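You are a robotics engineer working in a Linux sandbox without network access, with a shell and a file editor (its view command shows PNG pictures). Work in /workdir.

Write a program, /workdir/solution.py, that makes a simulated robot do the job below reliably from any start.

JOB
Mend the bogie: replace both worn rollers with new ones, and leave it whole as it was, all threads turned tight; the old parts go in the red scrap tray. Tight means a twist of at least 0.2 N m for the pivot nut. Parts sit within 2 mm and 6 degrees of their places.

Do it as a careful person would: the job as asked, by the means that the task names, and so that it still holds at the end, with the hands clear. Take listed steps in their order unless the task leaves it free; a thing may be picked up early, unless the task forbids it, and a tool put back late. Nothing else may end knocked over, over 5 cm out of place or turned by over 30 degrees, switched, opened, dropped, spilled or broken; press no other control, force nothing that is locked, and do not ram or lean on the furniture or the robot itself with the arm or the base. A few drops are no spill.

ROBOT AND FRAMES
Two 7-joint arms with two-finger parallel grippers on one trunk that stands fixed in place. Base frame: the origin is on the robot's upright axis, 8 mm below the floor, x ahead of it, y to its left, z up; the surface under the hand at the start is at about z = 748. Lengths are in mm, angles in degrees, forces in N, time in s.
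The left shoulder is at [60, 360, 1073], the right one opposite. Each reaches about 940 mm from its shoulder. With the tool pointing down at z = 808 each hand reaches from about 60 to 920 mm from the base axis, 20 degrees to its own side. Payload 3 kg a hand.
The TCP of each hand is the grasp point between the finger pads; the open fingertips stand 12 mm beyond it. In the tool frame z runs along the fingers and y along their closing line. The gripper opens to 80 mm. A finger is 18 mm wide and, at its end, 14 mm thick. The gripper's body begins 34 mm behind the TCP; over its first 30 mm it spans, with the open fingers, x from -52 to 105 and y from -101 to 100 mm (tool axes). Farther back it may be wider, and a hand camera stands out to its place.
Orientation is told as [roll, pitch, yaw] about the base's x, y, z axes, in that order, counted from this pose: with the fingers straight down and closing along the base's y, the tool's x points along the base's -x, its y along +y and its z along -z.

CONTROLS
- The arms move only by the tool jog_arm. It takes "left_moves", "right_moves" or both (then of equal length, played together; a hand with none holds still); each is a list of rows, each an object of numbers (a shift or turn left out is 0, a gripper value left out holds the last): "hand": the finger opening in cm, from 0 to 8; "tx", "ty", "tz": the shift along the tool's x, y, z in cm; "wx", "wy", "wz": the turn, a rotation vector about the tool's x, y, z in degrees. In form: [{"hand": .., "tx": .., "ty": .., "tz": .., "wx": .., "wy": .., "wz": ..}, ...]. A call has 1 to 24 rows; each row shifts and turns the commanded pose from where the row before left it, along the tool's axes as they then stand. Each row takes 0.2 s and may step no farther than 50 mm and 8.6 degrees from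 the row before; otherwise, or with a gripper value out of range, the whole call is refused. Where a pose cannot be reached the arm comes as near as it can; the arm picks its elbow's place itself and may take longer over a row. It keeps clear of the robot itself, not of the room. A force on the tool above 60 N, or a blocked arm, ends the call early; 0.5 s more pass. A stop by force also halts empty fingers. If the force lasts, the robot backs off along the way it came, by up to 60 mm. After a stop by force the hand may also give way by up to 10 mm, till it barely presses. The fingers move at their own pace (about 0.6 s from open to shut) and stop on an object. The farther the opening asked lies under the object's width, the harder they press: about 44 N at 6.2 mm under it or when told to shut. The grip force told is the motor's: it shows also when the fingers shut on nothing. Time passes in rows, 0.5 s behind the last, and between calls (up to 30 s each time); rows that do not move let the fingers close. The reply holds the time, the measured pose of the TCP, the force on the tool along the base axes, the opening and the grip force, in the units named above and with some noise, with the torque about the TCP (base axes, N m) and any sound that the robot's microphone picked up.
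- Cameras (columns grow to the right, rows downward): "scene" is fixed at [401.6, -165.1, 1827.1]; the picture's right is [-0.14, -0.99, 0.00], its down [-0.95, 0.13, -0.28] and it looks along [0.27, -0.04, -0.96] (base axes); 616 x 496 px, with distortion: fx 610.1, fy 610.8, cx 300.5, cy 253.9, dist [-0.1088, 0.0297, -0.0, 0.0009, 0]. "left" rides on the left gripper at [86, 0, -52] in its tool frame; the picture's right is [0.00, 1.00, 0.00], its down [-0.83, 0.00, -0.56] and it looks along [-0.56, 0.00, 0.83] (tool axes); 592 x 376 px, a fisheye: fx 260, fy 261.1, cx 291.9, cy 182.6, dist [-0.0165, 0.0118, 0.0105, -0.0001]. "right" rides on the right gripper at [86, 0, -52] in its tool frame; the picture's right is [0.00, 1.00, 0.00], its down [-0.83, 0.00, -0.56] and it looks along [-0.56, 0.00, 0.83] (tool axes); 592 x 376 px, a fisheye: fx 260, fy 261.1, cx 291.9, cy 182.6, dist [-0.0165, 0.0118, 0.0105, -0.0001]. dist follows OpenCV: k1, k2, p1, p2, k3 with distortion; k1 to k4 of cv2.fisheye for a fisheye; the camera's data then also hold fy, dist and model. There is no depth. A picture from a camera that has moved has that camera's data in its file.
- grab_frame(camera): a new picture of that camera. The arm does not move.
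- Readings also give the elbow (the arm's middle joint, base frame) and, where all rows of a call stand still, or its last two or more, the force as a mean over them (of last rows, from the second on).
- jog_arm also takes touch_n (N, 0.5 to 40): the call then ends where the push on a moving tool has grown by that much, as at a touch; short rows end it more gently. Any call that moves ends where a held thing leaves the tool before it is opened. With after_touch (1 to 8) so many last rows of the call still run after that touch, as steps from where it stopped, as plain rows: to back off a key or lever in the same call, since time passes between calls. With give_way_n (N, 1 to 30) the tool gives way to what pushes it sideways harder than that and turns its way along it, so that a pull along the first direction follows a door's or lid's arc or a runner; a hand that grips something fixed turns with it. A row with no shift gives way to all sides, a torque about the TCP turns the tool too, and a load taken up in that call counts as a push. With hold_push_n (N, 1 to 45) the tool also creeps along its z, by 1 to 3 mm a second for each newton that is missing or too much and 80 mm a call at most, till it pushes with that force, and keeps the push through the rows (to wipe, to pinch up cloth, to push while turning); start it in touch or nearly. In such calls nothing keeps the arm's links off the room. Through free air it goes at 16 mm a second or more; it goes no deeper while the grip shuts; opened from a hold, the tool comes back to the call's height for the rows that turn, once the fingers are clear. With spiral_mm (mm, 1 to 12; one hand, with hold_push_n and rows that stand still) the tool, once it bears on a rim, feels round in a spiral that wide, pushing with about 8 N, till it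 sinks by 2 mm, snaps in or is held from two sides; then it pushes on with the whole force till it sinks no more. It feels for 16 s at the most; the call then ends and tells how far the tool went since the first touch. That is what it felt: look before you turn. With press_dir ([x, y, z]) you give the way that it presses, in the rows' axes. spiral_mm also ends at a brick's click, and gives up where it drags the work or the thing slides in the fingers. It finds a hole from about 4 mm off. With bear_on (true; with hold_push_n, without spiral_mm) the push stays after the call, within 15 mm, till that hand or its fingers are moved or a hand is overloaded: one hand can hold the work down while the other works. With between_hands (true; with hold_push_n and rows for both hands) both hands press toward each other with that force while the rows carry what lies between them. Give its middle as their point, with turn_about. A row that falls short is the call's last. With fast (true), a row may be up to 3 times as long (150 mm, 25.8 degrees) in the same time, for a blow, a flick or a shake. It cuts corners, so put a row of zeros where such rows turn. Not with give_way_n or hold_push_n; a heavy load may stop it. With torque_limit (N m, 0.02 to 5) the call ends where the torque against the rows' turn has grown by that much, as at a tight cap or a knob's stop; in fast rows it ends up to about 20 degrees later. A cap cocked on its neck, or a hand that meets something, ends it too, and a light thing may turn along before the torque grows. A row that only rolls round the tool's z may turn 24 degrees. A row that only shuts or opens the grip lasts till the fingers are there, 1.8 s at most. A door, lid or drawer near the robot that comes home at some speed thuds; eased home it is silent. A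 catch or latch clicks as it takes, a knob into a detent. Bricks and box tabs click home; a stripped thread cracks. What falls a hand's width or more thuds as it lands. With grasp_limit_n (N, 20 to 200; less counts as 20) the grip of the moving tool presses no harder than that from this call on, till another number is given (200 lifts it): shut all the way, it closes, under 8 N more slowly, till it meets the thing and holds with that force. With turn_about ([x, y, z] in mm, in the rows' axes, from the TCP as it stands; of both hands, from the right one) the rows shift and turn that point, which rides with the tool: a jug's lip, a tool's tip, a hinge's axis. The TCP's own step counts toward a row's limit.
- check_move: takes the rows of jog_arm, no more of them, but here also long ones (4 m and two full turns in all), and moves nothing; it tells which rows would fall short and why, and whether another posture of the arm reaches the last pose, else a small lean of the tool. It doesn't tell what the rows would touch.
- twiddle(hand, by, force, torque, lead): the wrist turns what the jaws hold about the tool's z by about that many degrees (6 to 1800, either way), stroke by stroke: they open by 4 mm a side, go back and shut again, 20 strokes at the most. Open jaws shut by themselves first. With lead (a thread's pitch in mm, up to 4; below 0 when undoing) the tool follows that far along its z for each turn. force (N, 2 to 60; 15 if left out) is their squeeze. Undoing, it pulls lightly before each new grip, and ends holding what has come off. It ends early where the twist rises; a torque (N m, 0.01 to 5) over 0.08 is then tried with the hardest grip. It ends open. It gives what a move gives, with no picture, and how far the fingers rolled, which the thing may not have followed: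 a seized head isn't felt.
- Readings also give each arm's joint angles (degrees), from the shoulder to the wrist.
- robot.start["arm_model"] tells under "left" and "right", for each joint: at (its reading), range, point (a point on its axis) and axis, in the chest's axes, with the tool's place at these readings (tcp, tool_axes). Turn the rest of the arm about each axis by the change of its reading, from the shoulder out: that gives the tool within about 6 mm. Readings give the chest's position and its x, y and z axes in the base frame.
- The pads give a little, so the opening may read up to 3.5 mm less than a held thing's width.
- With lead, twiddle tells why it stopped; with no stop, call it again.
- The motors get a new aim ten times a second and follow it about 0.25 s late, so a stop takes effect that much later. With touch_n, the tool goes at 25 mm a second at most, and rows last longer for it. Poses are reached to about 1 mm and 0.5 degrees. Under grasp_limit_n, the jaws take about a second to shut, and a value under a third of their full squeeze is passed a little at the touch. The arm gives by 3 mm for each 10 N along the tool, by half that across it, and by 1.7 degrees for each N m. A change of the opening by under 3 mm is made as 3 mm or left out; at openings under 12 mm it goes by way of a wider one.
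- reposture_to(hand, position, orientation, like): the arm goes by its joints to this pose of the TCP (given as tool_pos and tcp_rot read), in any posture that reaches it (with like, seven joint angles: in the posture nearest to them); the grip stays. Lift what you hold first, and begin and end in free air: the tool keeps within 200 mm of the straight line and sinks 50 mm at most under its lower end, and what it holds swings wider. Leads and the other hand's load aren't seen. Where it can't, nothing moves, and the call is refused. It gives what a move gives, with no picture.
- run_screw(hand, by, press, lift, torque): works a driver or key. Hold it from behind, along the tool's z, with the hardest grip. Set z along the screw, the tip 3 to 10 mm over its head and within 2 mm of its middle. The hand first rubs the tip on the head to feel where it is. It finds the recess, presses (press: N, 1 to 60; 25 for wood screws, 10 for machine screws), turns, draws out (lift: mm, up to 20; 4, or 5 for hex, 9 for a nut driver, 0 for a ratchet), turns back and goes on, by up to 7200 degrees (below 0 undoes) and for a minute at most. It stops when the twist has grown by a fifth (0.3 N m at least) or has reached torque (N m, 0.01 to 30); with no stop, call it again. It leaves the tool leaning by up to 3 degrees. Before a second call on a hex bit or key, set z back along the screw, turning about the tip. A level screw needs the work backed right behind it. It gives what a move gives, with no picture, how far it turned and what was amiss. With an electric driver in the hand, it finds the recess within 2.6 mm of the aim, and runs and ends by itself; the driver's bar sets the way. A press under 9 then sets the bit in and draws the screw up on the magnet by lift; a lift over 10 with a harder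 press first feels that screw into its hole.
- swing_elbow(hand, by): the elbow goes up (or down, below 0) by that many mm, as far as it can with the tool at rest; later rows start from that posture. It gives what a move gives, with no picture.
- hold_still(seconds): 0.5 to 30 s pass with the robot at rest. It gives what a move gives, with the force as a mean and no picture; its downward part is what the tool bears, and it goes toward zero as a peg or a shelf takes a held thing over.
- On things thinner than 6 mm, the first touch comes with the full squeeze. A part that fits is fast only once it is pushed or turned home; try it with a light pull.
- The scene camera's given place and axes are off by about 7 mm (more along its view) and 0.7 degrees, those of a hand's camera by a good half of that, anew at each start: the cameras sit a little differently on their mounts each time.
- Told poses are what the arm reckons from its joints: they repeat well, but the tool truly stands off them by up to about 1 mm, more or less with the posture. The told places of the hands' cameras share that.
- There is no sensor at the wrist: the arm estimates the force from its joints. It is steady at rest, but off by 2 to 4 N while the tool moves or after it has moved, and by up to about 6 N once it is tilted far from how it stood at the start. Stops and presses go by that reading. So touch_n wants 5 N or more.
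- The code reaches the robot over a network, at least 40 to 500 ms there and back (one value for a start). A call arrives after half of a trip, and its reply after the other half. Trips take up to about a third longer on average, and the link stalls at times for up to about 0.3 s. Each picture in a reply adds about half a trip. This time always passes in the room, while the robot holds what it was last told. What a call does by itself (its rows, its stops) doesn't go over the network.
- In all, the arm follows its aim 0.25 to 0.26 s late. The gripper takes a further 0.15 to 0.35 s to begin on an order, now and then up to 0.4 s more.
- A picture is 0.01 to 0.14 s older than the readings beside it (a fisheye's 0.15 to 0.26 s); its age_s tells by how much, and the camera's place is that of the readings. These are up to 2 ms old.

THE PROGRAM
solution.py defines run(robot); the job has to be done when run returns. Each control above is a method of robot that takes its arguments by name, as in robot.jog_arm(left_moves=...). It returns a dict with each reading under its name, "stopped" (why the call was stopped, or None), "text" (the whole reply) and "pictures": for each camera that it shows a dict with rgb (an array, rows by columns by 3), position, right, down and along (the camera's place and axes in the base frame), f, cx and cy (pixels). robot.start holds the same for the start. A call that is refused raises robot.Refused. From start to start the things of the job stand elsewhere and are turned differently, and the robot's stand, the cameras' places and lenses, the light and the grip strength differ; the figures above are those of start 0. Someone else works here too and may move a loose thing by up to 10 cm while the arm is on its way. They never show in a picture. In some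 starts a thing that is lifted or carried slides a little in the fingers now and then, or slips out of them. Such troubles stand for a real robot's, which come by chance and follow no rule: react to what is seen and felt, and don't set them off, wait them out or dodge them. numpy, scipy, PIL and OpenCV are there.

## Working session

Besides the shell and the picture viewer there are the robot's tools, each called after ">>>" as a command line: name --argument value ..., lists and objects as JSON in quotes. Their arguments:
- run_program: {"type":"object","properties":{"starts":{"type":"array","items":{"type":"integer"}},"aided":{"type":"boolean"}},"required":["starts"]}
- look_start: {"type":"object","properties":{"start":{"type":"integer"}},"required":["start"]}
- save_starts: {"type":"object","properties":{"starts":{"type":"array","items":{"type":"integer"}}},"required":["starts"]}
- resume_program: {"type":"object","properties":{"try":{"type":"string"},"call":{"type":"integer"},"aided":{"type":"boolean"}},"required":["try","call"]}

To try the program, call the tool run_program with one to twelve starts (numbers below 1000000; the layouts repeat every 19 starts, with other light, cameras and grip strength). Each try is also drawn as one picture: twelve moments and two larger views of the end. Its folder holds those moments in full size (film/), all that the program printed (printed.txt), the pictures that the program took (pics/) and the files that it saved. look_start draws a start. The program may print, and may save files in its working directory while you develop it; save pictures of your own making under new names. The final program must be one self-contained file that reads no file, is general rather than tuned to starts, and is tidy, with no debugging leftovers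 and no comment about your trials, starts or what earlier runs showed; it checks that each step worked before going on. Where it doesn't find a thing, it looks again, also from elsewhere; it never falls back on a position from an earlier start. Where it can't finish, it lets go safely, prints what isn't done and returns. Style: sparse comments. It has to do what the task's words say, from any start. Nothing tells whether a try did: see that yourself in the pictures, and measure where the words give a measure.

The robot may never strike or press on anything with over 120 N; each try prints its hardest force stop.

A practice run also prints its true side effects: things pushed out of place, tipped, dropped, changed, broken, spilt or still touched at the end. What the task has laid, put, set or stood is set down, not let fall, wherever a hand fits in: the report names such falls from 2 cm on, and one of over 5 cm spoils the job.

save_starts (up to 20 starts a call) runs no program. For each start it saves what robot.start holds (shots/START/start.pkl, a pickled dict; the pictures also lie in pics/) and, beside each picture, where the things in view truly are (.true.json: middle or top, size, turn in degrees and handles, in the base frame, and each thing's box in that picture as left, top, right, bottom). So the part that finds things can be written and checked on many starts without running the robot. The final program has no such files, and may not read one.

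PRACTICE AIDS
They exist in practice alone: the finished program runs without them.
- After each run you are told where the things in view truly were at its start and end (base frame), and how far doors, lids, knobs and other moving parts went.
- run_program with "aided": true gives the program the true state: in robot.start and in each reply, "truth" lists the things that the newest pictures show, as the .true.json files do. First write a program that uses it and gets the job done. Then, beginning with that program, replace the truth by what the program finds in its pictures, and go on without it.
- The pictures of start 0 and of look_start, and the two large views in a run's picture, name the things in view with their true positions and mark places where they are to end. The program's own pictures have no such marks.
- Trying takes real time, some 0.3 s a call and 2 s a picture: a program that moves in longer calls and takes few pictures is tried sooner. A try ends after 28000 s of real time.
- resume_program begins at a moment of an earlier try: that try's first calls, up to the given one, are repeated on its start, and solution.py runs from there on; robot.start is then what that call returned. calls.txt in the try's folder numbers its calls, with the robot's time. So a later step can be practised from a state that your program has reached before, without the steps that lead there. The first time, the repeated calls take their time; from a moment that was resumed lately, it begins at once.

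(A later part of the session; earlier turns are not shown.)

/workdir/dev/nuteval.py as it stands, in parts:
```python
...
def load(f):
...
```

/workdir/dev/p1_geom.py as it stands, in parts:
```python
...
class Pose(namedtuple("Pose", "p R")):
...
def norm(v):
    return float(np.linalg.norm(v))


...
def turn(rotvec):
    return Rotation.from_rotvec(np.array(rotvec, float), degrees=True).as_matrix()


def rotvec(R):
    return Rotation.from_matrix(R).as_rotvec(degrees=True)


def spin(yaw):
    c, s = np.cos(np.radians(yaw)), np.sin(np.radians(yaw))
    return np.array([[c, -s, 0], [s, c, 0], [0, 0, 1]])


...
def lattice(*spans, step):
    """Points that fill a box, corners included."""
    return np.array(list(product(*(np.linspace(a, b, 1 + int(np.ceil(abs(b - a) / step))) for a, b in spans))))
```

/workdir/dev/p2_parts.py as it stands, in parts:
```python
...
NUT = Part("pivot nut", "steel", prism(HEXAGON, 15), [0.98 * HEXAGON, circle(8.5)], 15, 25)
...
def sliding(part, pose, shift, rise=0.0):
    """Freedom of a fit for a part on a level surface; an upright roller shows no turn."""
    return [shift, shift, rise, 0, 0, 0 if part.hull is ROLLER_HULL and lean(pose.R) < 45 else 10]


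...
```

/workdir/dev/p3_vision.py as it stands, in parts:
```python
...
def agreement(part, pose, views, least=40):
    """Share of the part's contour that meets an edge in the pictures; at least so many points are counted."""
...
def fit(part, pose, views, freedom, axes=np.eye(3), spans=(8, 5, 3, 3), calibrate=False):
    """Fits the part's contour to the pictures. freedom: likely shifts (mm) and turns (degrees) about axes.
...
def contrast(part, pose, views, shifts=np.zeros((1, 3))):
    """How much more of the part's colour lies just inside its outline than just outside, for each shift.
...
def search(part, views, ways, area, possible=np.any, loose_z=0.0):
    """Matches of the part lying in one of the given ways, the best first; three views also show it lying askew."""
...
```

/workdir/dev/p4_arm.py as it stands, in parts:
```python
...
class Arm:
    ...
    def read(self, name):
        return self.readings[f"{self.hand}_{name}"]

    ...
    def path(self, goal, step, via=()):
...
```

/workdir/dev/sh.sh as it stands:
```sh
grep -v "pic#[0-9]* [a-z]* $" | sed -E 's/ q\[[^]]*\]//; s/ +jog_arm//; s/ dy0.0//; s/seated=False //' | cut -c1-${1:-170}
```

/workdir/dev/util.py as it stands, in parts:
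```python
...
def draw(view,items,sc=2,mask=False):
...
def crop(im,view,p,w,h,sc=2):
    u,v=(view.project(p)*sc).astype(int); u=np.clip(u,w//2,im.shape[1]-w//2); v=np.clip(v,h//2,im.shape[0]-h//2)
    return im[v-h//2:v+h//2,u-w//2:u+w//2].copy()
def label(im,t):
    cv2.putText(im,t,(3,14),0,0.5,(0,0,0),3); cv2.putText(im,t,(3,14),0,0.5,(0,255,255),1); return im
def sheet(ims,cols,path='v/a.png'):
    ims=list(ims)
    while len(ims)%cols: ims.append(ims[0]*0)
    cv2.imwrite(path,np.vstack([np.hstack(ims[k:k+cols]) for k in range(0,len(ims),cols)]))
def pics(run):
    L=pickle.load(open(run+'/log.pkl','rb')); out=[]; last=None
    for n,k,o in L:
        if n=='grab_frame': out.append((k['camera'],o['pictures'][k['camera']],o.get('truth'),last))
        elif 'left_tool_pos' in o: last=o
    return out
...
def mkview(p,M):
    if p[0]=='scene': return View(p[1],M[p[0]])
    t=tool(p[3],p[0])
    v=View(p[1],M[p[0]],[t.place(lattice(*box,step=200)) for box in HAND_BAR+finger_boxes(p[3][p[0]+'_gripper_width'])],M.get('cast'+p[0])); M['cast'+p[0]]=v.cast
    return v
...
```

```bash
cd /workdir; cat > dev/t.py <<'E'
import pickle
for s,k in((182,279),(51,196)):
    L=pickle.load(open(f'runs/041_start{s}/log.pkl','rb'))
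    print(L[k-1][2]['text'][:900]); print(L[k-1][2].keys()); print()
E
python3 dev/t.py; for s in 8 51 121 182 3; do echo == $s; grep -n -B9 "TROUBLE in follow\|jaws did not" runs/041_start$s/trace.txt | sh dev/sh.sh 190 | grep -v "^[0-9]*-[0-9]* t[0-9]* [lr] .* w80" | head -70; done
```

```text
t: 719.1
left_tool_pos: [590.3, -184.0, 894.9]
left_tcp_rot: [-0.1, 46.8, -140.0]
left_force: [1.1, 0.2, 1.7]
left_ft_torque: [-0.2, 0.11, -0.14]
left_gripper_width: 50.4
left_gripper_force: 0.0
left_joint angles: [37.7, 60.7, 32.6, 62.2, -74.6, 86.2, -59.0]
left_elbow: [278.0, 135.1, 1167.2]
left hand out of reach, approached as far as the arm can: row 1 (row 1: the arm would meet the other arm; short by 40.0 mm and 0.0 degrees)
right_tool_pos: [478.3, -400.2, 1078.7]
right_tcp_rot: [0.1, 0.0, -0.1]
right_force: [-2.8, -0.9, 0.8]
right_ft_torque: [0.14, -0.19, 0.08]
right_gripper_width: 79.7
right_gripper_force: 0.1
right_joint angles: [-12.4, -22.6, 6.4, 141.0, 2.9, 61.5, -7.9]
right_elbow: [16.9, -340.9, 1396.0]
left joints allow a turn about the tool's z of: [150.0, -180.0]
chest position: [0.2, -0.1, 1073.0]
chest axes: [[1.0, 0.0, 0.0], [0.0, 1.0, 0.0], [0.0, 0.0, 1.0]]
dict_keys(['stopped', 'text', 't', 'left_tool_pos', 'left_tcp_rot', 'left_force', 'left_ft_torque', 'left_gripper_width', 'left_gripper_force', 'left_joint angles', 'left_elbow', 'left hand out of reach, approached as far as the arm can', 'right_tool_pos', 'right_tcp_rot', 'right_force', 'right_ft_torque', 'right_gripper_width', 'right_gripper_force', 'right_joint angles', 'right_elbow', "left joints allow a turn about the tool's z of", 'chest position', 'chest axes', 'truth', 'pictures'])

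t: 540.5
left_tool_pos: [479.7, 400.3, 1079.2]
left_tcp_rot: [-0.1, 0.0, 0.1]
left_force: [-1.7, 0.7, -1.5]
left_ft_torque: [-0.08, -0.06, 0.05]
left_gripper_width: 80.0
left_gripper_force: 0.1
left_joint angles: [12.2, -23.3, -16.4, 140.7, -7.1, 61.9, 0.5]
left_elbow: [14.1, 394.1, 1395.0]
right_tool_pos: [588.6, -384.4, 805.0]
right_tcp_rot: [0.4, 38.7, -116.3]
right_force: [0.1, -0.2, -1.9]
right_ft_torque: [-0.16, -0.15, 0.12]
right_gripper_width: 24.1
right_gripper_force: 64.7
right_joint angles: [-49.0, 55.2, 36.0, 98.5, -161.9, -33.3, -105.4]
right_elbow: [291.9, -553.1, 1198.8]
right hand out of reach, approached as far as the arm can: row 2 (row 2: joint 5, 6 at its end (1 is at the shoulder); short by 27.0 mm and 1.0 degrees)
right joints allow a turn about the tool's z of: [230.0, -100.0]
chest position: [0.0, -0.2, 1073.0]
chest axes: [[1.0, 0.0, 0.0], [0.0, 1.0, 0.0], [0.0, 
dict_keys(['stopped', 'text', 't', 'left_tool_pos', 'left_tcp_rot', 'left_force', 'left_ft_torque', 'left_gripper_width', 'left_gripper_force', 'left_joint angles', 'left_elbow', 'right_tool_pos', 'right_tcp_rot', 'right_force', 'right_ft_torque', 'right_gripper_width', 'right_gripper_force', 'right_joint angles', 'right_elbow', 'right hand out of reach, approached as far as the arm can', "right joints allow a turn about the tool's z of", 'chest position', 'chest axes', 'truth', 'pictures'])

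== 8
357-252 t585 r [608.5 -220.3 828.7] [-0.2 -0.1 60.2] w50.3 F[3 0 -2]  
358-253   pic#71 right pivot nut [609 -220 756] y60 t0
359--- follow pivot nut True [608.5 -220.3 756.5] y2.0 l0.0 ag0.90 co0.73 ERR [-0.5 -0.3 0.5] dy2.0 tilt0
360->> pick pivot nut
361--- best_grip left [608.5 -220.3 770.7] yaw 2 tilt 30
362-254 t587 r [607.9 -220.3 949.0] [-0.2 -0.1 60.2] w50.3 F[3 -0 -1]  
363-255 t590 r [479.0 -398.8 1079.4] [0.0 -0.3 -0.2] w50.3 F[2 0 -1]  
366:!! TROUBLE in follow : the pivot nut is no longer where it was
--
437--- sits_at pivot nut False [771.5 -120.2 871.7] y81.3 l0.0 ag0.45 co0.12 ERR [109.5 66.8 109.7] dy-28.7 tilt90
438--- recognise pivot nut True [662.9 -187.7 761.3] y109.5 l90.0 ag0.72 co0.50 ERR [0.9 -0.7 -0.7] dy-0.5 tilt90
439->> pick pivot nut
440--- best_grip right [661.2 -188.3 765.8] yaw 20 tilt 27
443:!! TROUBLE in follow : the pivot nut is no longer where it was
--
454--- sits_at pivot nut False [771.3 -119.4 871.9] y83.9 l0.0 ag0.46 co0.11 ERR [109.3 67.6 109.9] dy-26.1 tilt90
455--- recognise pivot nut True [663.0 -187.9 761.3] y111.2 l90.0 ag0.75 co0.50 ERR [1.0 -0.9 -0.7] dy1.2 tilt90
456->> pick pivot nut
457--- best_grip right [661.3 -188.6 765.8] yaw 21 tilt 27
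460:!! TROUBLE in follow : the pivot nut is no longer where it was
--
471--- sits_at pivot nut False [771.4 -119.1 872.2] y84.4 l0.0 ag0.46 co0.13 ERR [109.4 67.9 110.2] dy-25.6 tilt90
472--- recognise pivot nut True [662.9 -188.0 761.3] y110.8 l90.0 ag0.69 co0.46 ERR [0.9 -1.0 -0.7] dy0.8 tilt90
473->> pick pivot nut
474--- best_grip right [661.2 -188.6 765.8] yaw 21 tilt 27
477:!! TROUBLE in follow : the pivot nut is no longer where it was
== 51
101--- follow pivot nut True [627.4 -39.6 742.5] y121.3 l0.0 ag0.83 co0.74 ERR [-0.6 -0.6 0.5] dy3.3 tilt0
102-76 t263 l [628.1 -39.5 804.0] [-0.2 -0.1 -58.9] w50.1 F[-0 -1 -2]  
104--- follow pivot nut True [627.7 -39.2 742.5] y120.7 l0.0 ag0.85 co0.67 ERR [-0.3 -0.2 0.5] dy2.7 tilt0
105-78 t264 l [627.6 -38.8 791.2] [0.2 0.1 -59.2] w50.1 F[-2 0 -2]  
106-79 t268 l [627.5 -38.4 749.5] [0.2 0.1 -59.2] w50.1 F[-1 -1 -0] {'touch_n': 7} 
107-80 t269 l [627.6 -38.4 749.6] [0.2 0.1 -59.2] w0.0 F[-1 -1 0]  
108-81 t270 l [627.6 -38.4 749.6] [0.2 0.1 -59.2] w49.9 F[-1 -1 0]  
109:!! TROUBLE in pick : the jaws did not close on the pivot nut
--
121--- sits_at pivot nut False [766.6 -121.6 861.6] y84.0 l0.0 ag0.32 co-0.08 ERR [82.6 -132.6 119.6] dy26.0 tilt0
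122--- recognise pivot nut True [683.2 10.7 742.5] y1.6 l0.0 ag0.70 co0.65 ERR [-0.8 -0.3 0.5] dy3.6 tilt0
123->> pick pivot nut
124--- best_grip right [683.2 10.7 752.7] yaw 2 tilt 30
128:!! TROUBLE in follow : the pivot nut is no longer where it was
--
240-169 t480 r [607.0 -159.7 774.5] [-0.2 0.0 59.7] w50.3 F[-0 0 -0]  
241-170 t482 r [607.3 -159.0 814.7] [-0.2 0.0 59.7] w50.3 F[3 0 -0]  
242-171   pic#49 right pivot nut [608 -158 742] y59 t0
243--- follow pivot nut True [607.5 -158.8 742.5] y-0.6 l0.0 ag0.96 co0.79 ERR [-0.5 -0.8 0.5] dy0.4 tilt0
244->> pick pivot nut
245--- best_grip right [607.5 -158.8 756.7] yaw -1 tilt 30
246-172 t484 r [606.8 -159.3 935.7] [-0.2 0.0 59.7] w50.3 F[-0 0 -0]  
249:!! TROUBLE in follow : the pivot nut is no longer where it was
== 121
207->> transfer pivot nut
208->> pick pivot nut
209--- best_grip left [621.8 50.2 750.6] yaw -33 tilt 0
213--- follow pivot nut True [621.9 51.1 743.8] y30.7 l0.0 ag0.82 co0.77 ERR [-0.1 1.1 -0.2] dy3.7 tilt0
214-160 t498 l [622.2 52.3 806.0] [0.2 0.1 -29.2] w49.9 F[-1 -1 0]  
215-161   pic#41 left pivot nut [645 142 744] y-33 t0
216:!! TROUBLE in follow : the pivot nut is no longer where it was
== 182
262-190 t527 r [520.7 -117.8 944.3] [0.1 -9.9 -56.5] w79.9 F[-3 -1 2]  
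264--- sits_at pivot nut False [758.5 -115.2 857.3] y83.0 l0.0 ag0.37 co-0.01 ERR [216.5 33.8 109.3] dy-15.0 tilt90
265--- recognise pivot nut True [542.5 -148.9 746.8] y-79.4 l90.0 ag0.80 co0.56 ERR [0.5 0.1 -1.2] dy2.6 tilt90
266->> pick pivot nut
267--- best_grip right [545.6 -148.3 751.5] yaw 11 tilt 48
268-192 t540 r [546.2 -148.3 934.5] [0.1 47.9 10.9] w79.9 F[-2 -2 -2]  
270:!! TROUBLE in follow : the pivot nut is no longer where it was
--
341-242 t643 r [600.4 -117.6 813.1] [0.0 0.0 60.3] w49.7 F[-2 -0 1]  
342-243   pic#72 right pivot nut [600 -117 742] y61 t0
343--- follow pivot nut True [600.0 -117.7 742.0] y2.7 l0.0 ag0.89 co0.71 ERR [0.0 -0.7 -0.0] dy1.7 tilt0
344->> pick pivot nut
345--- best_grip left [600.0 -117.7 756.2] yaw 3 tilt 30
346-244 t646 r [599.5 -118.2 934.6] [0.0 0.0 60.3] w49.7 F[-2 -0 1]  
347-245 t649 r [479.6 -400.1 1078.9] [0.1 -0.1 0.1] w49.7 F[-3 -0 1]  
348-246 t653 l [496.2 -122.9 934.9] [0.0 -30.0 2.5] w79.9 F[0 2 3]  
350:!! TROUBLE in follow : the pivot nut is no longer where it was
== 3
200--- follow pivot nut True [657.1 209.8 744.3] y63.7 l0.0 ag0.84 co0.78 ERR [0.1 -1.2 -0.7] dy2.7 tilt0
201-146 t433 l [656.7 209.1 805.4] [-0.2 -0.2 -56.2] w49.9 F[3 -1 0]  
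203--- follow pivot nut True [656.9 209.9 744.3] y59.9 l0.0 ag0.89 co0.68 ERR [-0.1 -1.1 -0.7] dy-1.1 tilt0
204-148 t435 l [656.6 210.0 793.3] [-0.3 -0.1 -60.2] w49.9 F[3 -0 1]  
205-149 t438 l [656.9 210.3 751.9] [0.2 0.1 -60.2] w49.9 F[2 -1 1] {'touch_n': 7} 
206-150 t440 l [656.9 210.3 752.0] [0.2 0.1 -60.2] w0.0 F[2 -1 1]  
207-151 t441 l [656.9 210.3 752.0] [0.2 0.1 -60.2] w49.9 F[2 -1 1]  
208:!! TROUBLE in pick : the jaws did not close on the pivot nut
--
289-206 t532 r [637.6 -10.8 764.0] [0.0 0.0 60.2] w24.7 F[0 2 2]  
290-207   pic#54 right pivot nut [637 -11 757] y0 t2
291--- check_grip held [0.1 0.7 6.4] [155.9 -90.0 -0.0] | [637.0 -10.5 757.6] y-59.8 l0.0 ag0.66 co0.60 ERR [-0.0 0.5 0.6] dy0.2 tilt2
292-208 t535 r [637.8 -9.8 751.4] [0.0 0.0 59.8] w24.7 F[0 1 3] {'touch_n': 7} STOP r 6: touch
293-209 t536 r [637.8 -9.8 751.4] [0.0 0.0 59.8] w49.7 F[1 1 2]  
294-210 t538 r [637.8 -10.2 775.6] [0.0 0.0 59.7] w49.7 F[-0 2 1]  
295-211 t539 r [637.2 -10.2 816.0] [0.0 0.0 59.8] w49.7 F[0 1 2]  
297--- follow pivot nut True [636.8 -9.9 744.3] y-59.9 l0.0 ag0.97 co0.76 ERR [-1.2 0.1 -0.7] dy1.1 tilt0
298:!! TROUBLE in transfer : the pivot nut could not be brought to its place (the jaws did not close on the pivot nut; the pivot nut slipped out)
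```

```bash
cd /workdir; grep -h "follow pivot nut" runs/041_*/trace.txt | grep -v " l0.0 " | cut -c1-140; echo; grep -h "follow pivot nut" runs/041_*/trace.txt | grep " l0.0 " | grep -o "ag[0-9.]*" | sort | uniq -c | head -12; echo; grep -h "check_grip" runs/041_*/trace.txt | grep -o "ag[0-9.]*" | sort | uniq -c | head; echo;  grep -h "see_nut" runs/041_*/trace.txt | cut -c1-150; cat dev/util.py | head -60; cat dev/lib.py
```

```text
-- follow pivot nut True [613.4 -5.9 748.6] y93.9 l90.0 ag0.66 co0.44 ERR [-0.6 -0.9 -0.4] dy0.9 tilt90
-- follow pivot nut True [618.8 -5.1 748.6] y90.1 l90.0 ag0.68 co0.44 ERR [4.8 -0.1 -0.4] dy-2.9 tilt90
-- follow pivot nut True [564.1 -342.5 761.6] y28.0 l90.0 ag0.86 co0.60 ERR [0.1 0.5 -0.4] dy0.0 tilt90
-- follow pivot nut True [564.7 -342.2 761.6] y29.5 l90.0 ag0.60 co0.48 ERR [0.7 0.8 -0.4] dy1.5 tilt90
-- follow pivot nut True [628.6 -217.3 761.6] y80.0 l90.0 ag0.91 co0.58 ERR [-1.4 1.7 -0.4] dy-2.0 tilt90
-- follow pivot nut True [627.9 -217.5 761.6] y81.4 l90.0 ag0.73 co0.53 ERR [-2.1 1.5 -0.4] dy-0.6 tilt90
-- follow pivot nut True [605.4 42.2 743.3] y61.3 l90.0 ag0.67 co0.52 ERR [-0.6 1.2 -0.7] dy0.3 tilt90
-- follow pivot nut True [605.8 40.6 743.3] y63.3 l90.0 ag0.71 co0.54 ERR [-0.2 -0.4 -0.7] dy2.3 tilt90
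-- follow pivot nut True [654.2 -156.7 746.8] y35.5 l90.0 ag0.60 co0.37 ERR [2.2 -2.7 -1.2] dy-6.5 tilt90
-- follow pivot nut True [654.1 -155.9 746.8] y41.3 l90.0 ag0.79 co0.55 ERR [2.1 -1.9 -1.2] dy-0.7 tilt90
-- follow pivot nut True [543.2 -149.1 746.8] y-78.7 l90.0 ag0.56 co0.40 ERR [1.2 -0.1 -1.2] dy3.3 tilt90
-- follow pivot nut True [542.6 -148.9 746.8] y-81.7 l90.0 ag0.74 co0.55 ERR [0.6 0.1 -1.2] dy0.3 tilt90
-- follow pivot nut True [754.1 387.5 750.2] y106.5 l90.0 ag0.80 co0.53 ERR [-0.9 0.5 -0.8] dy-0.5 tilt90
-- follow pivot nut True [754.8 387.5 750.2] y105.7 l90.0 ag0.66 co0.50 ERR [-0.2 0.5 -0.8] dy-1.3 tilt90
-- follow pivot nut True [753.9 388.6 750.2] y107.7 l90.0 ag0.80 co0.56 ERR [-1.1 0.6 -0.8] dy-0.3 tilt90
-- follow pivot nut True [755.3 388.6 750.2] y106.2 l90.0 ag0.63 co0.46 ERR [0.3 0.6 -0.8] dy-1.8 tilt90
-- follow pivot nut True [635.2 -31.7 747.3] y-162.6 l90.0 ag0.97 co0.69 ERR [0.2 1.3 0.3] dy0.4 tilt90
-- follow pivot nut True [635.0 -32.3 747.3] y-162.7 l90.0 ag0.83 co0.74 ERR [0.0 0.7 0.3] dy0.3 tilt90
-- follow pivot nut True [660.5 -183.6 761.3] y86.9 l90.0 ag0.57 co0.36 ERR [-1.5 -0.6 -0.7] dy1.9 tilt90
-- follow pivot nut False [664.5 -184.9 761.3] y73.2 l90.0 ag0.62 co0.42 ERR [2.5 -1.9 -0.7] dy-11.8 tilt90
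-- follow pivot nut True [661.7 -183.8 761.3] y81.9 l90.0 ag0.61 co0.40 ERR [-0.3 -0.8 -0.7] dy-3.1 tilt90
-- follow pivot nut True [664.7 -183.6 761.3] y84.2 l90.0 ag0.64 co0.40 ERR [2.7 -0.6 -0.7] dy-0.8 tilt90
-- follow pivot nut True [550.6 -388.0 761.3] y38.3 l90.0 ag0.82 co0.48 ERR [0.6 -0.0 -0.7] dy-1.7 tilt90
-- follow pivot nut True [549.8 -388.0 761.3] y41.0 l90.0 ag0.73 co0.52 ERR [-0.2 0.0 -0.7] dy1.0 tilt90

      2 ag0.58
      1 ag0.59
      2 ag0.60
      2 ag0.61
      1 ag0.62
      3 ag0.63
      1 ag0.64
      2 ag0.66
      1 ag0.70
      1 ag0.71
      2 ag0.72
      1 ag0.73

      2 ag0.50
      8 ag0.51
      2 ag0.53
      3 ag0.54
      1 ag0.57
      3 ag0.59
      4 ag0.60
      1 ag0.61
      7 ag0.62
      4 ag0.63

-- see_nut gap 0.3 [762.2 69.6 853.1] y32.6 l0.0 ag0.86 co0.67 ERR [0.2 1.6 0.1] dy-0.4 tilt0
-- see_nut gap 5.1 [762.2 69.6 857.9] y23.0 l0.0 ag0.90 co0.65 ERR [0.2 1.6 -0.1] dy-0.0 tilt0
-- see_nut gap 9.7 [762.2 69.6 862.5] y25.1 l0.0 ag0.88 co0.69 ERR [0.2 1.6 -0.5] dy2.1 tilt0
-- see_nut gap 4.1 [796.6 -101.6 869.9] y13.5 l0.0 ag0.92 co0.70 ERR [-0.4 0.4 -0.1] dy-0.5 tilt0
-- see_nut gap 8.6 [796.6 -101.6 874.4] y-16.0 l0.0 ag0.89 co0.74 ERR [-0.4 0.4 0.4] dy0.0 tilt0
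-- see_nut gap 0.7 [746.4 51.7 848.2] y20.7 l0.0 ag0.80 co0.64 ERR [-0.6 0.7 -0.8] dy-0.3 tilt0
-- see_nut gap 5.5 [746.4 51.7 853.0] y22.7 l0.0 ag0.93 co0.67 ERR [-0.6 0.7 -0.0] dy0.7 tilt0
-- see_nut gap 10.2 [746.4 51.7 857.7] y24.6 l0.0 ag0.92 co0.68 ERR [-0.6 0.7 -1.3] dy0.6 tilt0
-- see_nut gap 2.3 [760.4 -117.0 853.3] y43.4 l0.0 ag0.90 co0.71 ERR [0.4 -1.0 -0.7] dy-0.6 tilt0
-- see_nut gap 7.3 [760.4 -117.0 858.3] y44.0 l0.0 ag0.92 co0.73 ERR [0.4 -1.0 -0.7] dy-0.0 tilt0
-- see_nut gap 0.2 [777.1 69.6 853.5] y35.4 l0.0 ag0.85 co0.63 ERR [-0.9 -0.4 -0.5] dy-0.6 tilt0
-- see_nut gap 4.7 [777.1 69.6 858.0] y26.0 l0.0 ag0.87 co0.68 ERR [-0.9 -0.4 -1.0] dy0.0 tilt0
-- see_nut gap 9.9 [777.1 69.6 863.2] y29.0 l0.0 ag0.85 co0.67 ERR [-0.9 -0.4 -0.8] dy1.0 tilt0
-- see_nut gap 0.1 [756.5 94.5 854.5] y37.0 l0.0 ag0.91 co0.65 ERR [0.5 0.5 0.5] dy2.0 tilt0
-- see_nut gap 4.8 [756.5 94.5 859.2] y27.1 l0.0 ag0.85 co0.65 ERR [0.5 0.5 0.2] dy0.1 tilt0
-- see_nut gap 9.6 [756.5 94.5 864.0] y26.4 l0.0 ag0.89 co0.69 ERR [0.5 0.5 -0.0] dy-0.6 tilt0
-- see_nut gap 3.3 [767.4 -119.2 854.8] y4.1 l0.0 ag0.85 co0.70 ERR [-0.6 -0.2 0.8] dy0.1 tilt0
-- see_nut gap 8.1 [767.4 -119.2 859.6] y43.4 l0.0 ag0.91 co0.74 ERR [-0.6 -0.2 0.6] dy-0.6 tilt0
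-- see_nut gap 3.7 [768.5 -120.5 869.2] y11.0 l0.0 ag0.87 co0.69 ERR [-0.5 0.5 0.2] dy-1.0 tilt0
-- see_nut gap 8.6 [768.5 -120.5 874.1] y-9.0 l0.0 ag0.87 co0.69 ERR [-0.5 0.5 0.1] dy-0.0 tilt0
import pickle,json,glob,time
def draw(view,items,sc=2,mask=False):
    im=np.ascontiguousarray(view.lens['rgb'][:,:,::-1]).copy()
    im=np.clip(im*(120/np.median(im)),0,255).astype(np.uint8)
    if mask: im[view.open==0]=im[view.open==0]//2+np.array([60,0,60],np.uint8)
    im=cv2.resize(im,None,fx=sc,fy=sc,interpolation=cv2.INTER_CUBIC)
    for part,pose in items:
        P,n=contour(part,pose,view); uv=(view.project(pose.place(P))+0.5)*sc-0.5
        for u in uv: cv2.circle(im,tuple(int(round(x)) for x in u),1 if sc>1 else 0,(0,255,0),-1)
    return im
def crop(im,view,p,w,h,sc=2):
    u,v=(view.project(p)*sc).astype(int); u=np.clip(u,w//2,im.shape[1]-w//2); v=np.clip(v,h//2,im.shape[0]-h//2)
    return im[v-h//2:v+h//2,u-w//2:u+w//2].copy()
def label(im,t):
    cv2.putText(im,t,(3,14),0,0.5,(0,0,0),3); cv2.putText(im,t,(3,14),0,0.5,(0,255,255),1); return im
def sheet(ims,cols,path='v/a.png'):
    ims=list(ims)
    while len(ims)%cols: ims.append(ims[0]*0)
    cv2.imwrite(path,np.vstack([np.hstack(ims[k:k+cols]) for k in range(0,len(ims),cols)]))
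def pics(run):
    L=pickle.load(open(run+'/log.pkl','rb')); out=[]; last=None
    for n,k,o in L:
        if n=='grab_frame': out.append((k['camera'],o['pictures'][k['camera']],o.get('truth'),last))
        elif 'left_tool_pos' in o: last=o
    return out
def truths(ps,name):
    T={}
    for p in ps:
        for t in p[2]:
            if t['name']==name: T[tuple(t.get('centre',t.get('top')))]=t
    return list(T.values())
def tool(last,h): return Pose(np.array(last[h+'_tool_pos']),Rotation.from_euler('xyz',last[h+'_tcp_rot'],degrees=True).as_matrix()@FINGERS_DOWN)
def mkview(p,M):
    if p[0]=='scene': return View(p[1],M[p[0]])
    t=tool(p[3],p[0])
    v=View(p[1],M[p[0]],[t.place(lattice(*box,step=200)) for box in HAND_BAR+finger_boxes(p[3][p[0]+'_gripper_width'])],M.get('cast'+p[0])); M['cast'+p[0]]=v.cast
    return v
np.set_printoptions(precision=2,suppress=True,linewidth=200)
import glob
for f in sorted(glob.glob('/workdir/dev/p[0-9]_*.py'))+['/workdir/dev/util.py']: exec(compile(open(f).read(),f,'exec'))
```

```bash
cd /workdir; cat > dev/t.py <<'E'
import sys; sys.path.insert(0,'dev')
from lib import *
import re
ims=[]
for s in (8,51,182,121):
    r=f'runs/041_start{s}'; lines=open(r+'/trace.txt').read().split('\n'); ps=pics(r); M=pickle.load(open(r+'/state.pkl','rb'))['mounts']
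    mkview([p for p in ps if p[0]=='left'][0],M); mkview([p for p in ps if p[0]=='right'][0],M)
    for i,l in enumerate(lines):
        if 'TROUBLE in follow' in l or ('follow pivot' in l and 'l90' in l and float(re.search(r'ag([0-9.]+)',l)[1])<0.69 and s in(8,121)):
            k=int(re.search(r'pic#(\d+)',lines[i-1])[1]); v=mkview(ps[k],M)
            t=[t for t in ps[k][2] if t['name']=='pivot nut']
            if not t: print('none',s,k); continue
            ims.append(label(crop(draw(v,[],4,mask=True),v,np.array(t[0]['centre']),360,360,4),f'{s} #{k} '+('FAIL' if 'TROUBLE' in l else 'ok')))
sheet(ims,5)
E
python3 dev/t.py
```

```text
(no output)
```

View /workdir/v/a.png

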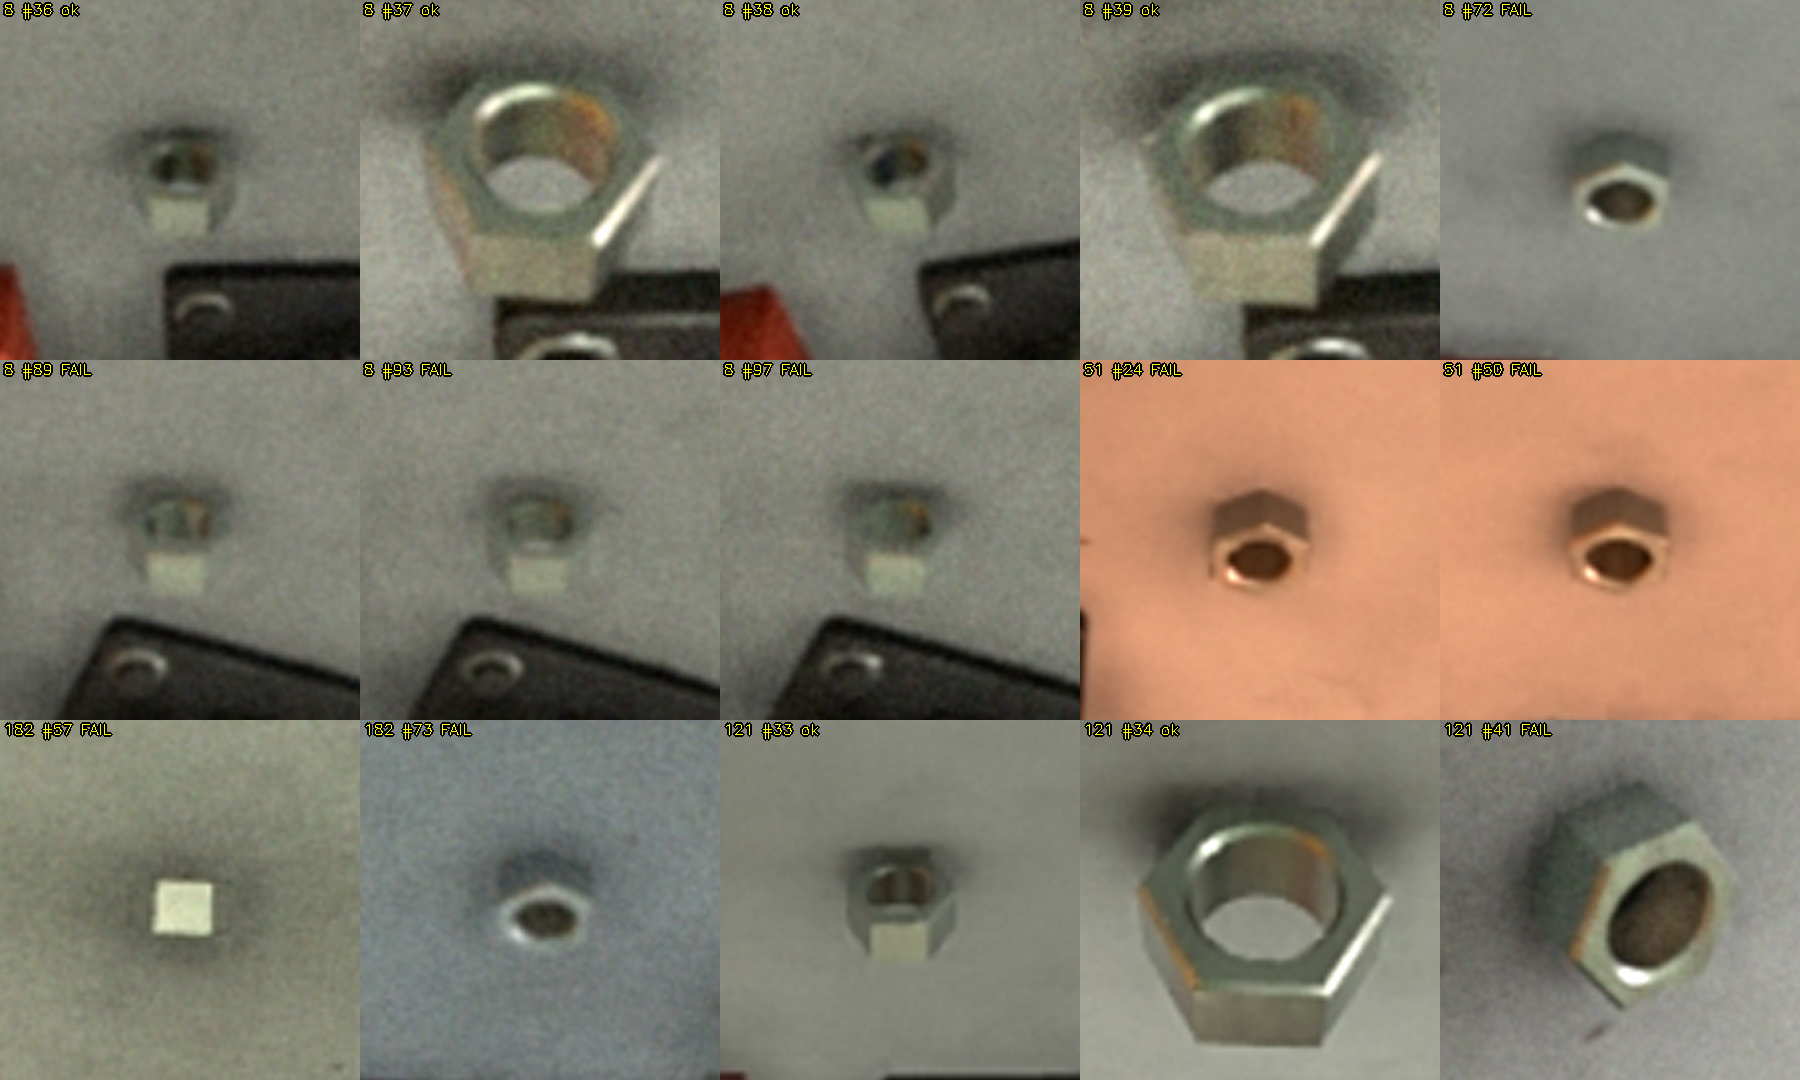

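```bash
cd /workdir; cat > dev/nutfollow.py <<'E'
import sys; sys.path.insert(0,'dev')
from lib import *
import re,os
rng=np.random.default_rng(0)
def old(before,v):
    return fit(NUT,before,[v],sliding(NUT,before,6),spans=(12,8,5,3,3))
def new(before,v,spans=(3,3,3),yaws=(0,)):
    shifts=lattice((-6,6),(-6,6),(0,0),step=0.6)
    gs=[Pose(before.p,spin(a)@before.R) for a in yaws]
    sc=np.array([contrast(NUT,g,[v],shifts) for g in gs]); k,j=np.unravel_index(sc.argmax(),sc.shape)
    p=Pose(before.p+shifts[j],gs[k].R)
    return fit(NUT,p,[v],sliding(NUT,p,6),spans=spans)
R={}
for r in sorted(glob.glob('runs/041_*'))+sorted(glob.glob('runs/040_*')):
    if not os.path.exists(r+'/log.pkl') or r.endswith('040_start400'): continue
    lines=open(r+'/trace.txt').read().split('\n'); ps=pics(r); M=pickle.load(open(r+'/state.pkl','rb'))['mounts']
    mkview([p for p in ps if p[0]=='left'][0],M); mkview([p for p in ps if p[0]=='right'][0],M)
    for i,l in enumerate(lines):
        if 'follow pivot' not in l: continue
        k=int(re.search(r'pic#(\d+)',lines[i-1])[1])
        t=[t for t in ps[k][2] if t['name']=='pivot nut'][0]; c=np.array(t['centre'],float)
        v=mkview(ps[k],M); far=norm(v.told-c)>200
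        ly=t['tilt']>45
        T=Pose(c,spin(t['yaw'])@(turn([90,0,0]) if ly else np.eye(3)))
        for n in range(3):
            b=Pose(c+rng.normal(size=3)*[1.5,1.5,0.5],spin(rng.normal()*4)@T.R)
            off=Pose(c+spin(rng.uniform(0,360))[:,0]*rng.uniform(15,40),b.R)
            for nm,f in (('old',old),('new',new),('new5',lambda b,v:new(b,v,(5,3,3))),('newy',lambda b,v:new(b,v,yaws=(0,-5,5)))):
                p=f(b,v); q=f(off,v)
                R.setdefault((ly,far,nm),[]).append((norm((p.p-c)[:2]),norm(rotvec(p.R.T@T.R)),agreement(NUT,p,[v]),contrast(NUT,p,[v])[0],agreement(NUT,q,[v])*(norm(q.p-c)>4),contrast(NUT,q,[v])[0]*(norm(q.p-c)>4)))
for k in sorted(R):
    a=np.array(R[k]); print(k,len(a),'err',np.percentile(a[:,0],[50,95,100]),'ang',np.percentile(a[:,1],[50,95,100]),'ag',np.percentile(a[:,2],[0,5,50]),'co',np.percentile(a[:,3],[0,5,50]),'neg ag',np.percentile(a[:,4],[95,100]),'co',np.percentile(a[:,5],[95,100]))
E
time python3 dev/nutfollow.py
```

```text
Traceback (most recent call last):
  File "/workdir/dev/nutfollow.py", line 21, in <module>
    t=[t for t in ps[k][2] if t['name']=='pivot nut'][0]; c=np.array(t['centre'],float)
      ~~~~~~~~~~~~~~~~~~~~~~~~~~~~~~~~~~~~~~~~~~~~~~~^^^
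IndexError: list index out of range

real	0m6.472s
user	0m6.528s
sys	0m0.132s
```

```bash
cd /workdir; sed -i "s/^        t=\[t for t in ps\[k\]\[2\] if t\['name'\]=='pivot nut'\]\[0\]; c=/        t=[t for t in ps[k][2] if t['name']=='pivot nut']\n        if not t: print('no truth',r,k,l); continue\n        t=t[0]; c=/" dev/nutfollow.py; time python3 dev/nutfollow.py
```

```text
no truth runs/041_start121 64 -- follow pivot nut True [742.6 228.5 743.8] y28.7 l0.0 ag0.89 co0.65 
no truth runs/041_start121 65 -- follow pivot nut True [741.8 227.6 743.8] y32.0 l0.0 ag0.82 co0.76 
no truth runs/041_start121 66 -- follow pivot nut True [742.0 229.0 743.8] y30.2 l0.0 ag0.75 co0.51 
no truth runs/041_start121 69 -- follow pivot nut True [741.3 229.9 743.8] y30.4 l0.0 ag0.90 co0.68 
no truth runs/041_start121 70 -- follow pivot nut True [741.1 229.0 743.8] y32.4 l0.0 ag0.82 co0.75 
no truth runs/041_start121 71 -- follow pivot nut True [741.5 229.8 743.8] y31.3 l0.0 ag0.89 co0.63 
no truth runs/041_start121 79 -- follow pivot nut True [742.9 229.8 743.8] y30.2 l0.0 ag0.95 co0.64 
no truth runs/041_start121 80 -- follow pivot nut True [742.2 229.0 743.8] y31.6 l0.0 ag0.80 co0.76 
no truth runs/041_start121 81 -- follow pivot nut True [742.5 230.1 743.8] y31.2 l0.0 ag0.79 co0.55 
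(False, False, 'new') 417 err [0.88 2.06 3.03] ang [0.68 2.32 4.92] ag [0.56 0.76 0.9 ] co [0.4  0.57 0.71] neg ag [0.39 0.69] co [0.13 0.35]
(False, False, 'new5') 417 err [0.88 2.06 3.34] ang [0.67 2.28 2.93] ag [0.57 0.76 0.9 ] co [0.41 0.57 0.71] neg ag [0.39 0.67] co [0.13 0.37]
(False, False, 'newy') 417 err [0.9  2.02 3.03] ang [0.7  2.31 3.84] ag [0.61 0.76 0.9 ] co [0.42 0.57 0.71] neg ag [0.39 0.69] co [0.13 0.35]
(False, False, 'old') 417 err [0.91 2.1  5.25] ang [ 0.69  2.32 22.51] ag [0.56 0.75 0.9 ] co [0.3  0.52 0.71] neg ag [0.35 0.49] co [0.09 0.24]
(False, True, 'new') 234 err [0.89 2.34 3.  ] ang [ 2.54  6.06 13.08] ag [0.58 0.61 0.82] co [0.48 0.52 0.76] neg ag [0.44 0.68] co [0.22 0.42]
(False, True, 'new5') 234 err [0.9  2.35 2.98] ang [ 2.72  6.31 12.87] ag [0.57 0.61 0.82] co [0.48 0.52 0.76] neg ag [0.46 0.63] co [0.23 0.44]
(False, True, 'newy') 234 err [0.92 2.34 2.95] ang [ 2.32  4.71 12.67] ag [0.59 0.62 0.82] co [0.48 0.52 0.77] neg ag [0.44 0.63] co [0.22 0.42]
(False, True, 'old') 234 err [0.89 2.31 2.94] ang [ 3.41  7.36 12.55] ag [0.56 0.62 0.82] co [0.48 0.52 0.76] neg ag [0.33 0.52] co [0.09 0.28]
(True, False, 'new') 48 err [1.81 6.63 7.02] ang [ 1.21  5.41 13.45] ag [0.58 0.6  0.7 ] co [0.22 0.23 0.48] neg ag [0.47 0.57] co [0.19 0.24]
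(True, False, 'new5') 48 err [1.8  6.62 7.05] ang [ 1.31  5.42 13.71] ag [0.57 0.6  0.71] co [0.22 0.23 0.48] neg ag [0.51 0.57] co [0.2  0.33]
(True, False, 'newy') 48 err [1.63 6.71 6.96] ang [ 1.71  8.1  15.91] ag [0.56 0.58 0.68] co [0.24 0.25 0.48] neg ag [0.47 0.55] co [0.19 0.24]
(True, False, 'old') 48 err [1.44 6.9  7.82] ang [ 2.   13.59 19.07] ag [0.45 0.46 0.66] co [0.1  0.14 0.47] neg ag [0.42 0.53] co [0.17 0.21]
(True, True, 'new') 42 err [1.4  5.3  6.02] ang [1.44 5.97 8.  ] ag [0.52 0.57 0.71] co [0.28 0.32 0.47] neg ag [0.46 0.49] co [0.18 0.21]
(True, True, 'new5') 42 err [1.46 5.28 6.08] ang [1.48 6.38 7.7 ] ag [0.53 0.58 0.7 ] co [0.29 0.31 0.47] neg ag [0.46 0.48] co [0.18 0.21]
(True, True, 'newy') 42 err [1.36 5.1  5.77] ang [1.51 6.24 9.86] ag [0.56 0.57 0.71] co [0.29 0.3  0.47] neg ag [0.46 0.49] co [0.18 0.21]
(True, True, 'old') 42 err [1.35 3.04 3.71] ang [ 1.36 17.05 23.14] ag [0.48 0.54 0.67] co [0.22 0.27 0.47] neg ag [0.46 0.68] co [0.16 0.26]
real	1m32.638s
user	1m31.987s
sys	0m0.649s
```

```bash
cd /workdir; cat > dev/t.py <<'E'
import sys; sys.path.insert(0,'dev')
from lib import *
import re,os
def new(before,v,spans=(3,3,3),yaws=(0,)):
    shifts=lattice((-6,6),(-6,6),(0,0),step=0.6)
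    gs=[Pose(before.p,spin(a)@before.R) for a in yaws]
    sc=np.array([contrast(NUT,g,[v],shifts) for g in gs]); k,j=np.unravel_index(sc.argmax(),sc.shape)
    p=Pose(before.p+shifts[j],gs[k].R)
    return fit(NUT,p,[v],sliding(NUT,p,6),spans=spans)
ims=[]
for r in sorted(glob.glob('runs/041_*'))+sorted(glob.glob('runs/040_*')):
    if not os.path.exists(r+'/log.pkl') or r.endswith('040_start400'): continue
    lines=open(r+'/trace.txt').read().split('\n')
    if not any('follow pivot' in l and 'tilt90' in l for l in lines): continue
    ps=pics(r); M=pickle.load(open(r+'/state.pkl','rb'))['mounts']
    mkview([p for p in ps if p[0]=='left'][0],M); mkview([p for p in ps if p[0]=='right'][0],M)
    for i,l in enumerate(lines):
        if 'follow pivot' not in l or l.endswith('tilt0') or 'tilt' not in l: continue
        k=int(re.search(r'pic#(\d+)',lines[i-1])[1])
        t=[t for t in ps[k][2] if t['name']=='pivot nut'][0]; c=np.array(t['centre'],float)
        v=mkview(ps[k],M)
        if norm(v.told-c)>200: continue
        T=Pose(c,spin(t['yaw'])@turn([90,0,0])); p=new(T,v)
        ims.append(label(crop(draw(v,[(NUT,p)],3),v,c,300,300,3),f'{r[-3:]} #{k} t{t["tilt"]:.0f} e{norm(p.p-c):.1f} ag{agreement(NUT,p,[v]):.2f} co{contrast(NUT,p,[v])[0]:.2f}'))
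sheet(ims,6)
E
python3 dev/t.py; sed -n 1,60p dev/p2_parts.py
```

```text
# Sizes in mm; heights are counted from the bench.
BENCH = 748.0
PIN_OFFSET = 48.0
ROLLER_SEAT = 38.0
PLATE_TOP = 109.0
STUD_TOP = 127.5
THREAD_LENGTH = 12.5
TRAY_HALF = vec(100, 75)
TRAY_FLOOR = 4.0
FINGERTIP = 12.3

# A part's z is along its hole. Rims are the edges on its end faces; width is what the jaws close on.
Part = namedtuple("Part", "name tone hull rims height width")
ROLLER_HULL = np.vstack([prism(circle(r), h) for r, h in ((29, 54), (28.2, 58), (26, 60))])
PLATE_OUTLINE = np.vstack([circle(17, -PIN_OFFSET), circle(17, PIN_OFFSET), [[0, 23, 0], [0, -23, 0]]])
TRAY_OUTLINE = np.array([[x, y, 0] for x in (-1, 1) for y in (-1, 1)]) * vec(*TRAY_HALF, 0)
HEXAGON = circle(14.2, count=6)
PIN_HOLES = [circle(9.7, -PIN_OFFSET), circle(9.7, PIN_OFFSET)]
PLATE = Part("side plate", "blue", prism(PLATE_OUTLINE, 10), PIN_HOLES, 10, 46)
NEW = Part("new roller", "orange", ROLLER_HULL, [circle(21)], 60, 58)
WORN = Part("worn roller", "brown", ROLLER_HULL, [], 60, 58)
NUT = Part("pivot nut", "steel", prism(HEXAGON, 15), [0.98 * HEXAGON, circle(8.5)], 15, 25)
TRAY = Part("scrap tray", "red", prism(TRAY_OUTLINE, 36), [], 36, 150)

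ON_SIDE = turn([90, 0, 0])
UPSIDE_DOWN = turn([180, 0, 0])


def size_of(part):
    return np.hypot(*part.hull[:, :2].T).max()


def righted(part, pose):
    """The same pose to the eye, with z upward and, for a tipped part, with y upward as well."""
    R = pose.R if pose.R[2, 2] >= 0 else pose.R @ UPSIDE_DOWN
    if lean(R) < 45:
        return Pose(pose.p, R)
    if part is PLATE:
        return Pose(pose.p, R if R[2, 1] >= 0 else R @ spin(180))
    return Pose(pose.p, spin(bearing(R[:, 2]) + 90) @ turn([lean(R), 0, 0]))


def resting(part, R, floor):
    return Pose(UP * (floor - np.min(part.hull @ R[2])), R)


def rests(part, floor):
    """The ways in which a part may lie on a level surface, at the base frame's axis."""
    yaws = {PLATE.name: range(0, 180, 10), TRAY.name: range(0, 180, 10), NUT.name: range(0, 60, 15)}
    ways = [spin(yaw) for yaw in yaws.get(part.name, [0])]
    if part.name not in (PLATE.name, TRAY.name):
        ways += [spin(yaw) @ ON_SIDE for yaw in range(0, 180, 15)]
    return [resting(part, R, floor) for R in ways]


def leans(part, floor):
    """The ways in which a fallen part may lean against something."""
    tips = [(30, 0, 0), (60, 0, 0)] + [(90, 0, 0), (0, 25, 0), (0, 50, 0)] * (part is PLATE)
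    return [resting(part, spin(yaw) @ turn(tip), floor) for tip in tips for yaw in range(0, 360, 24)]
```

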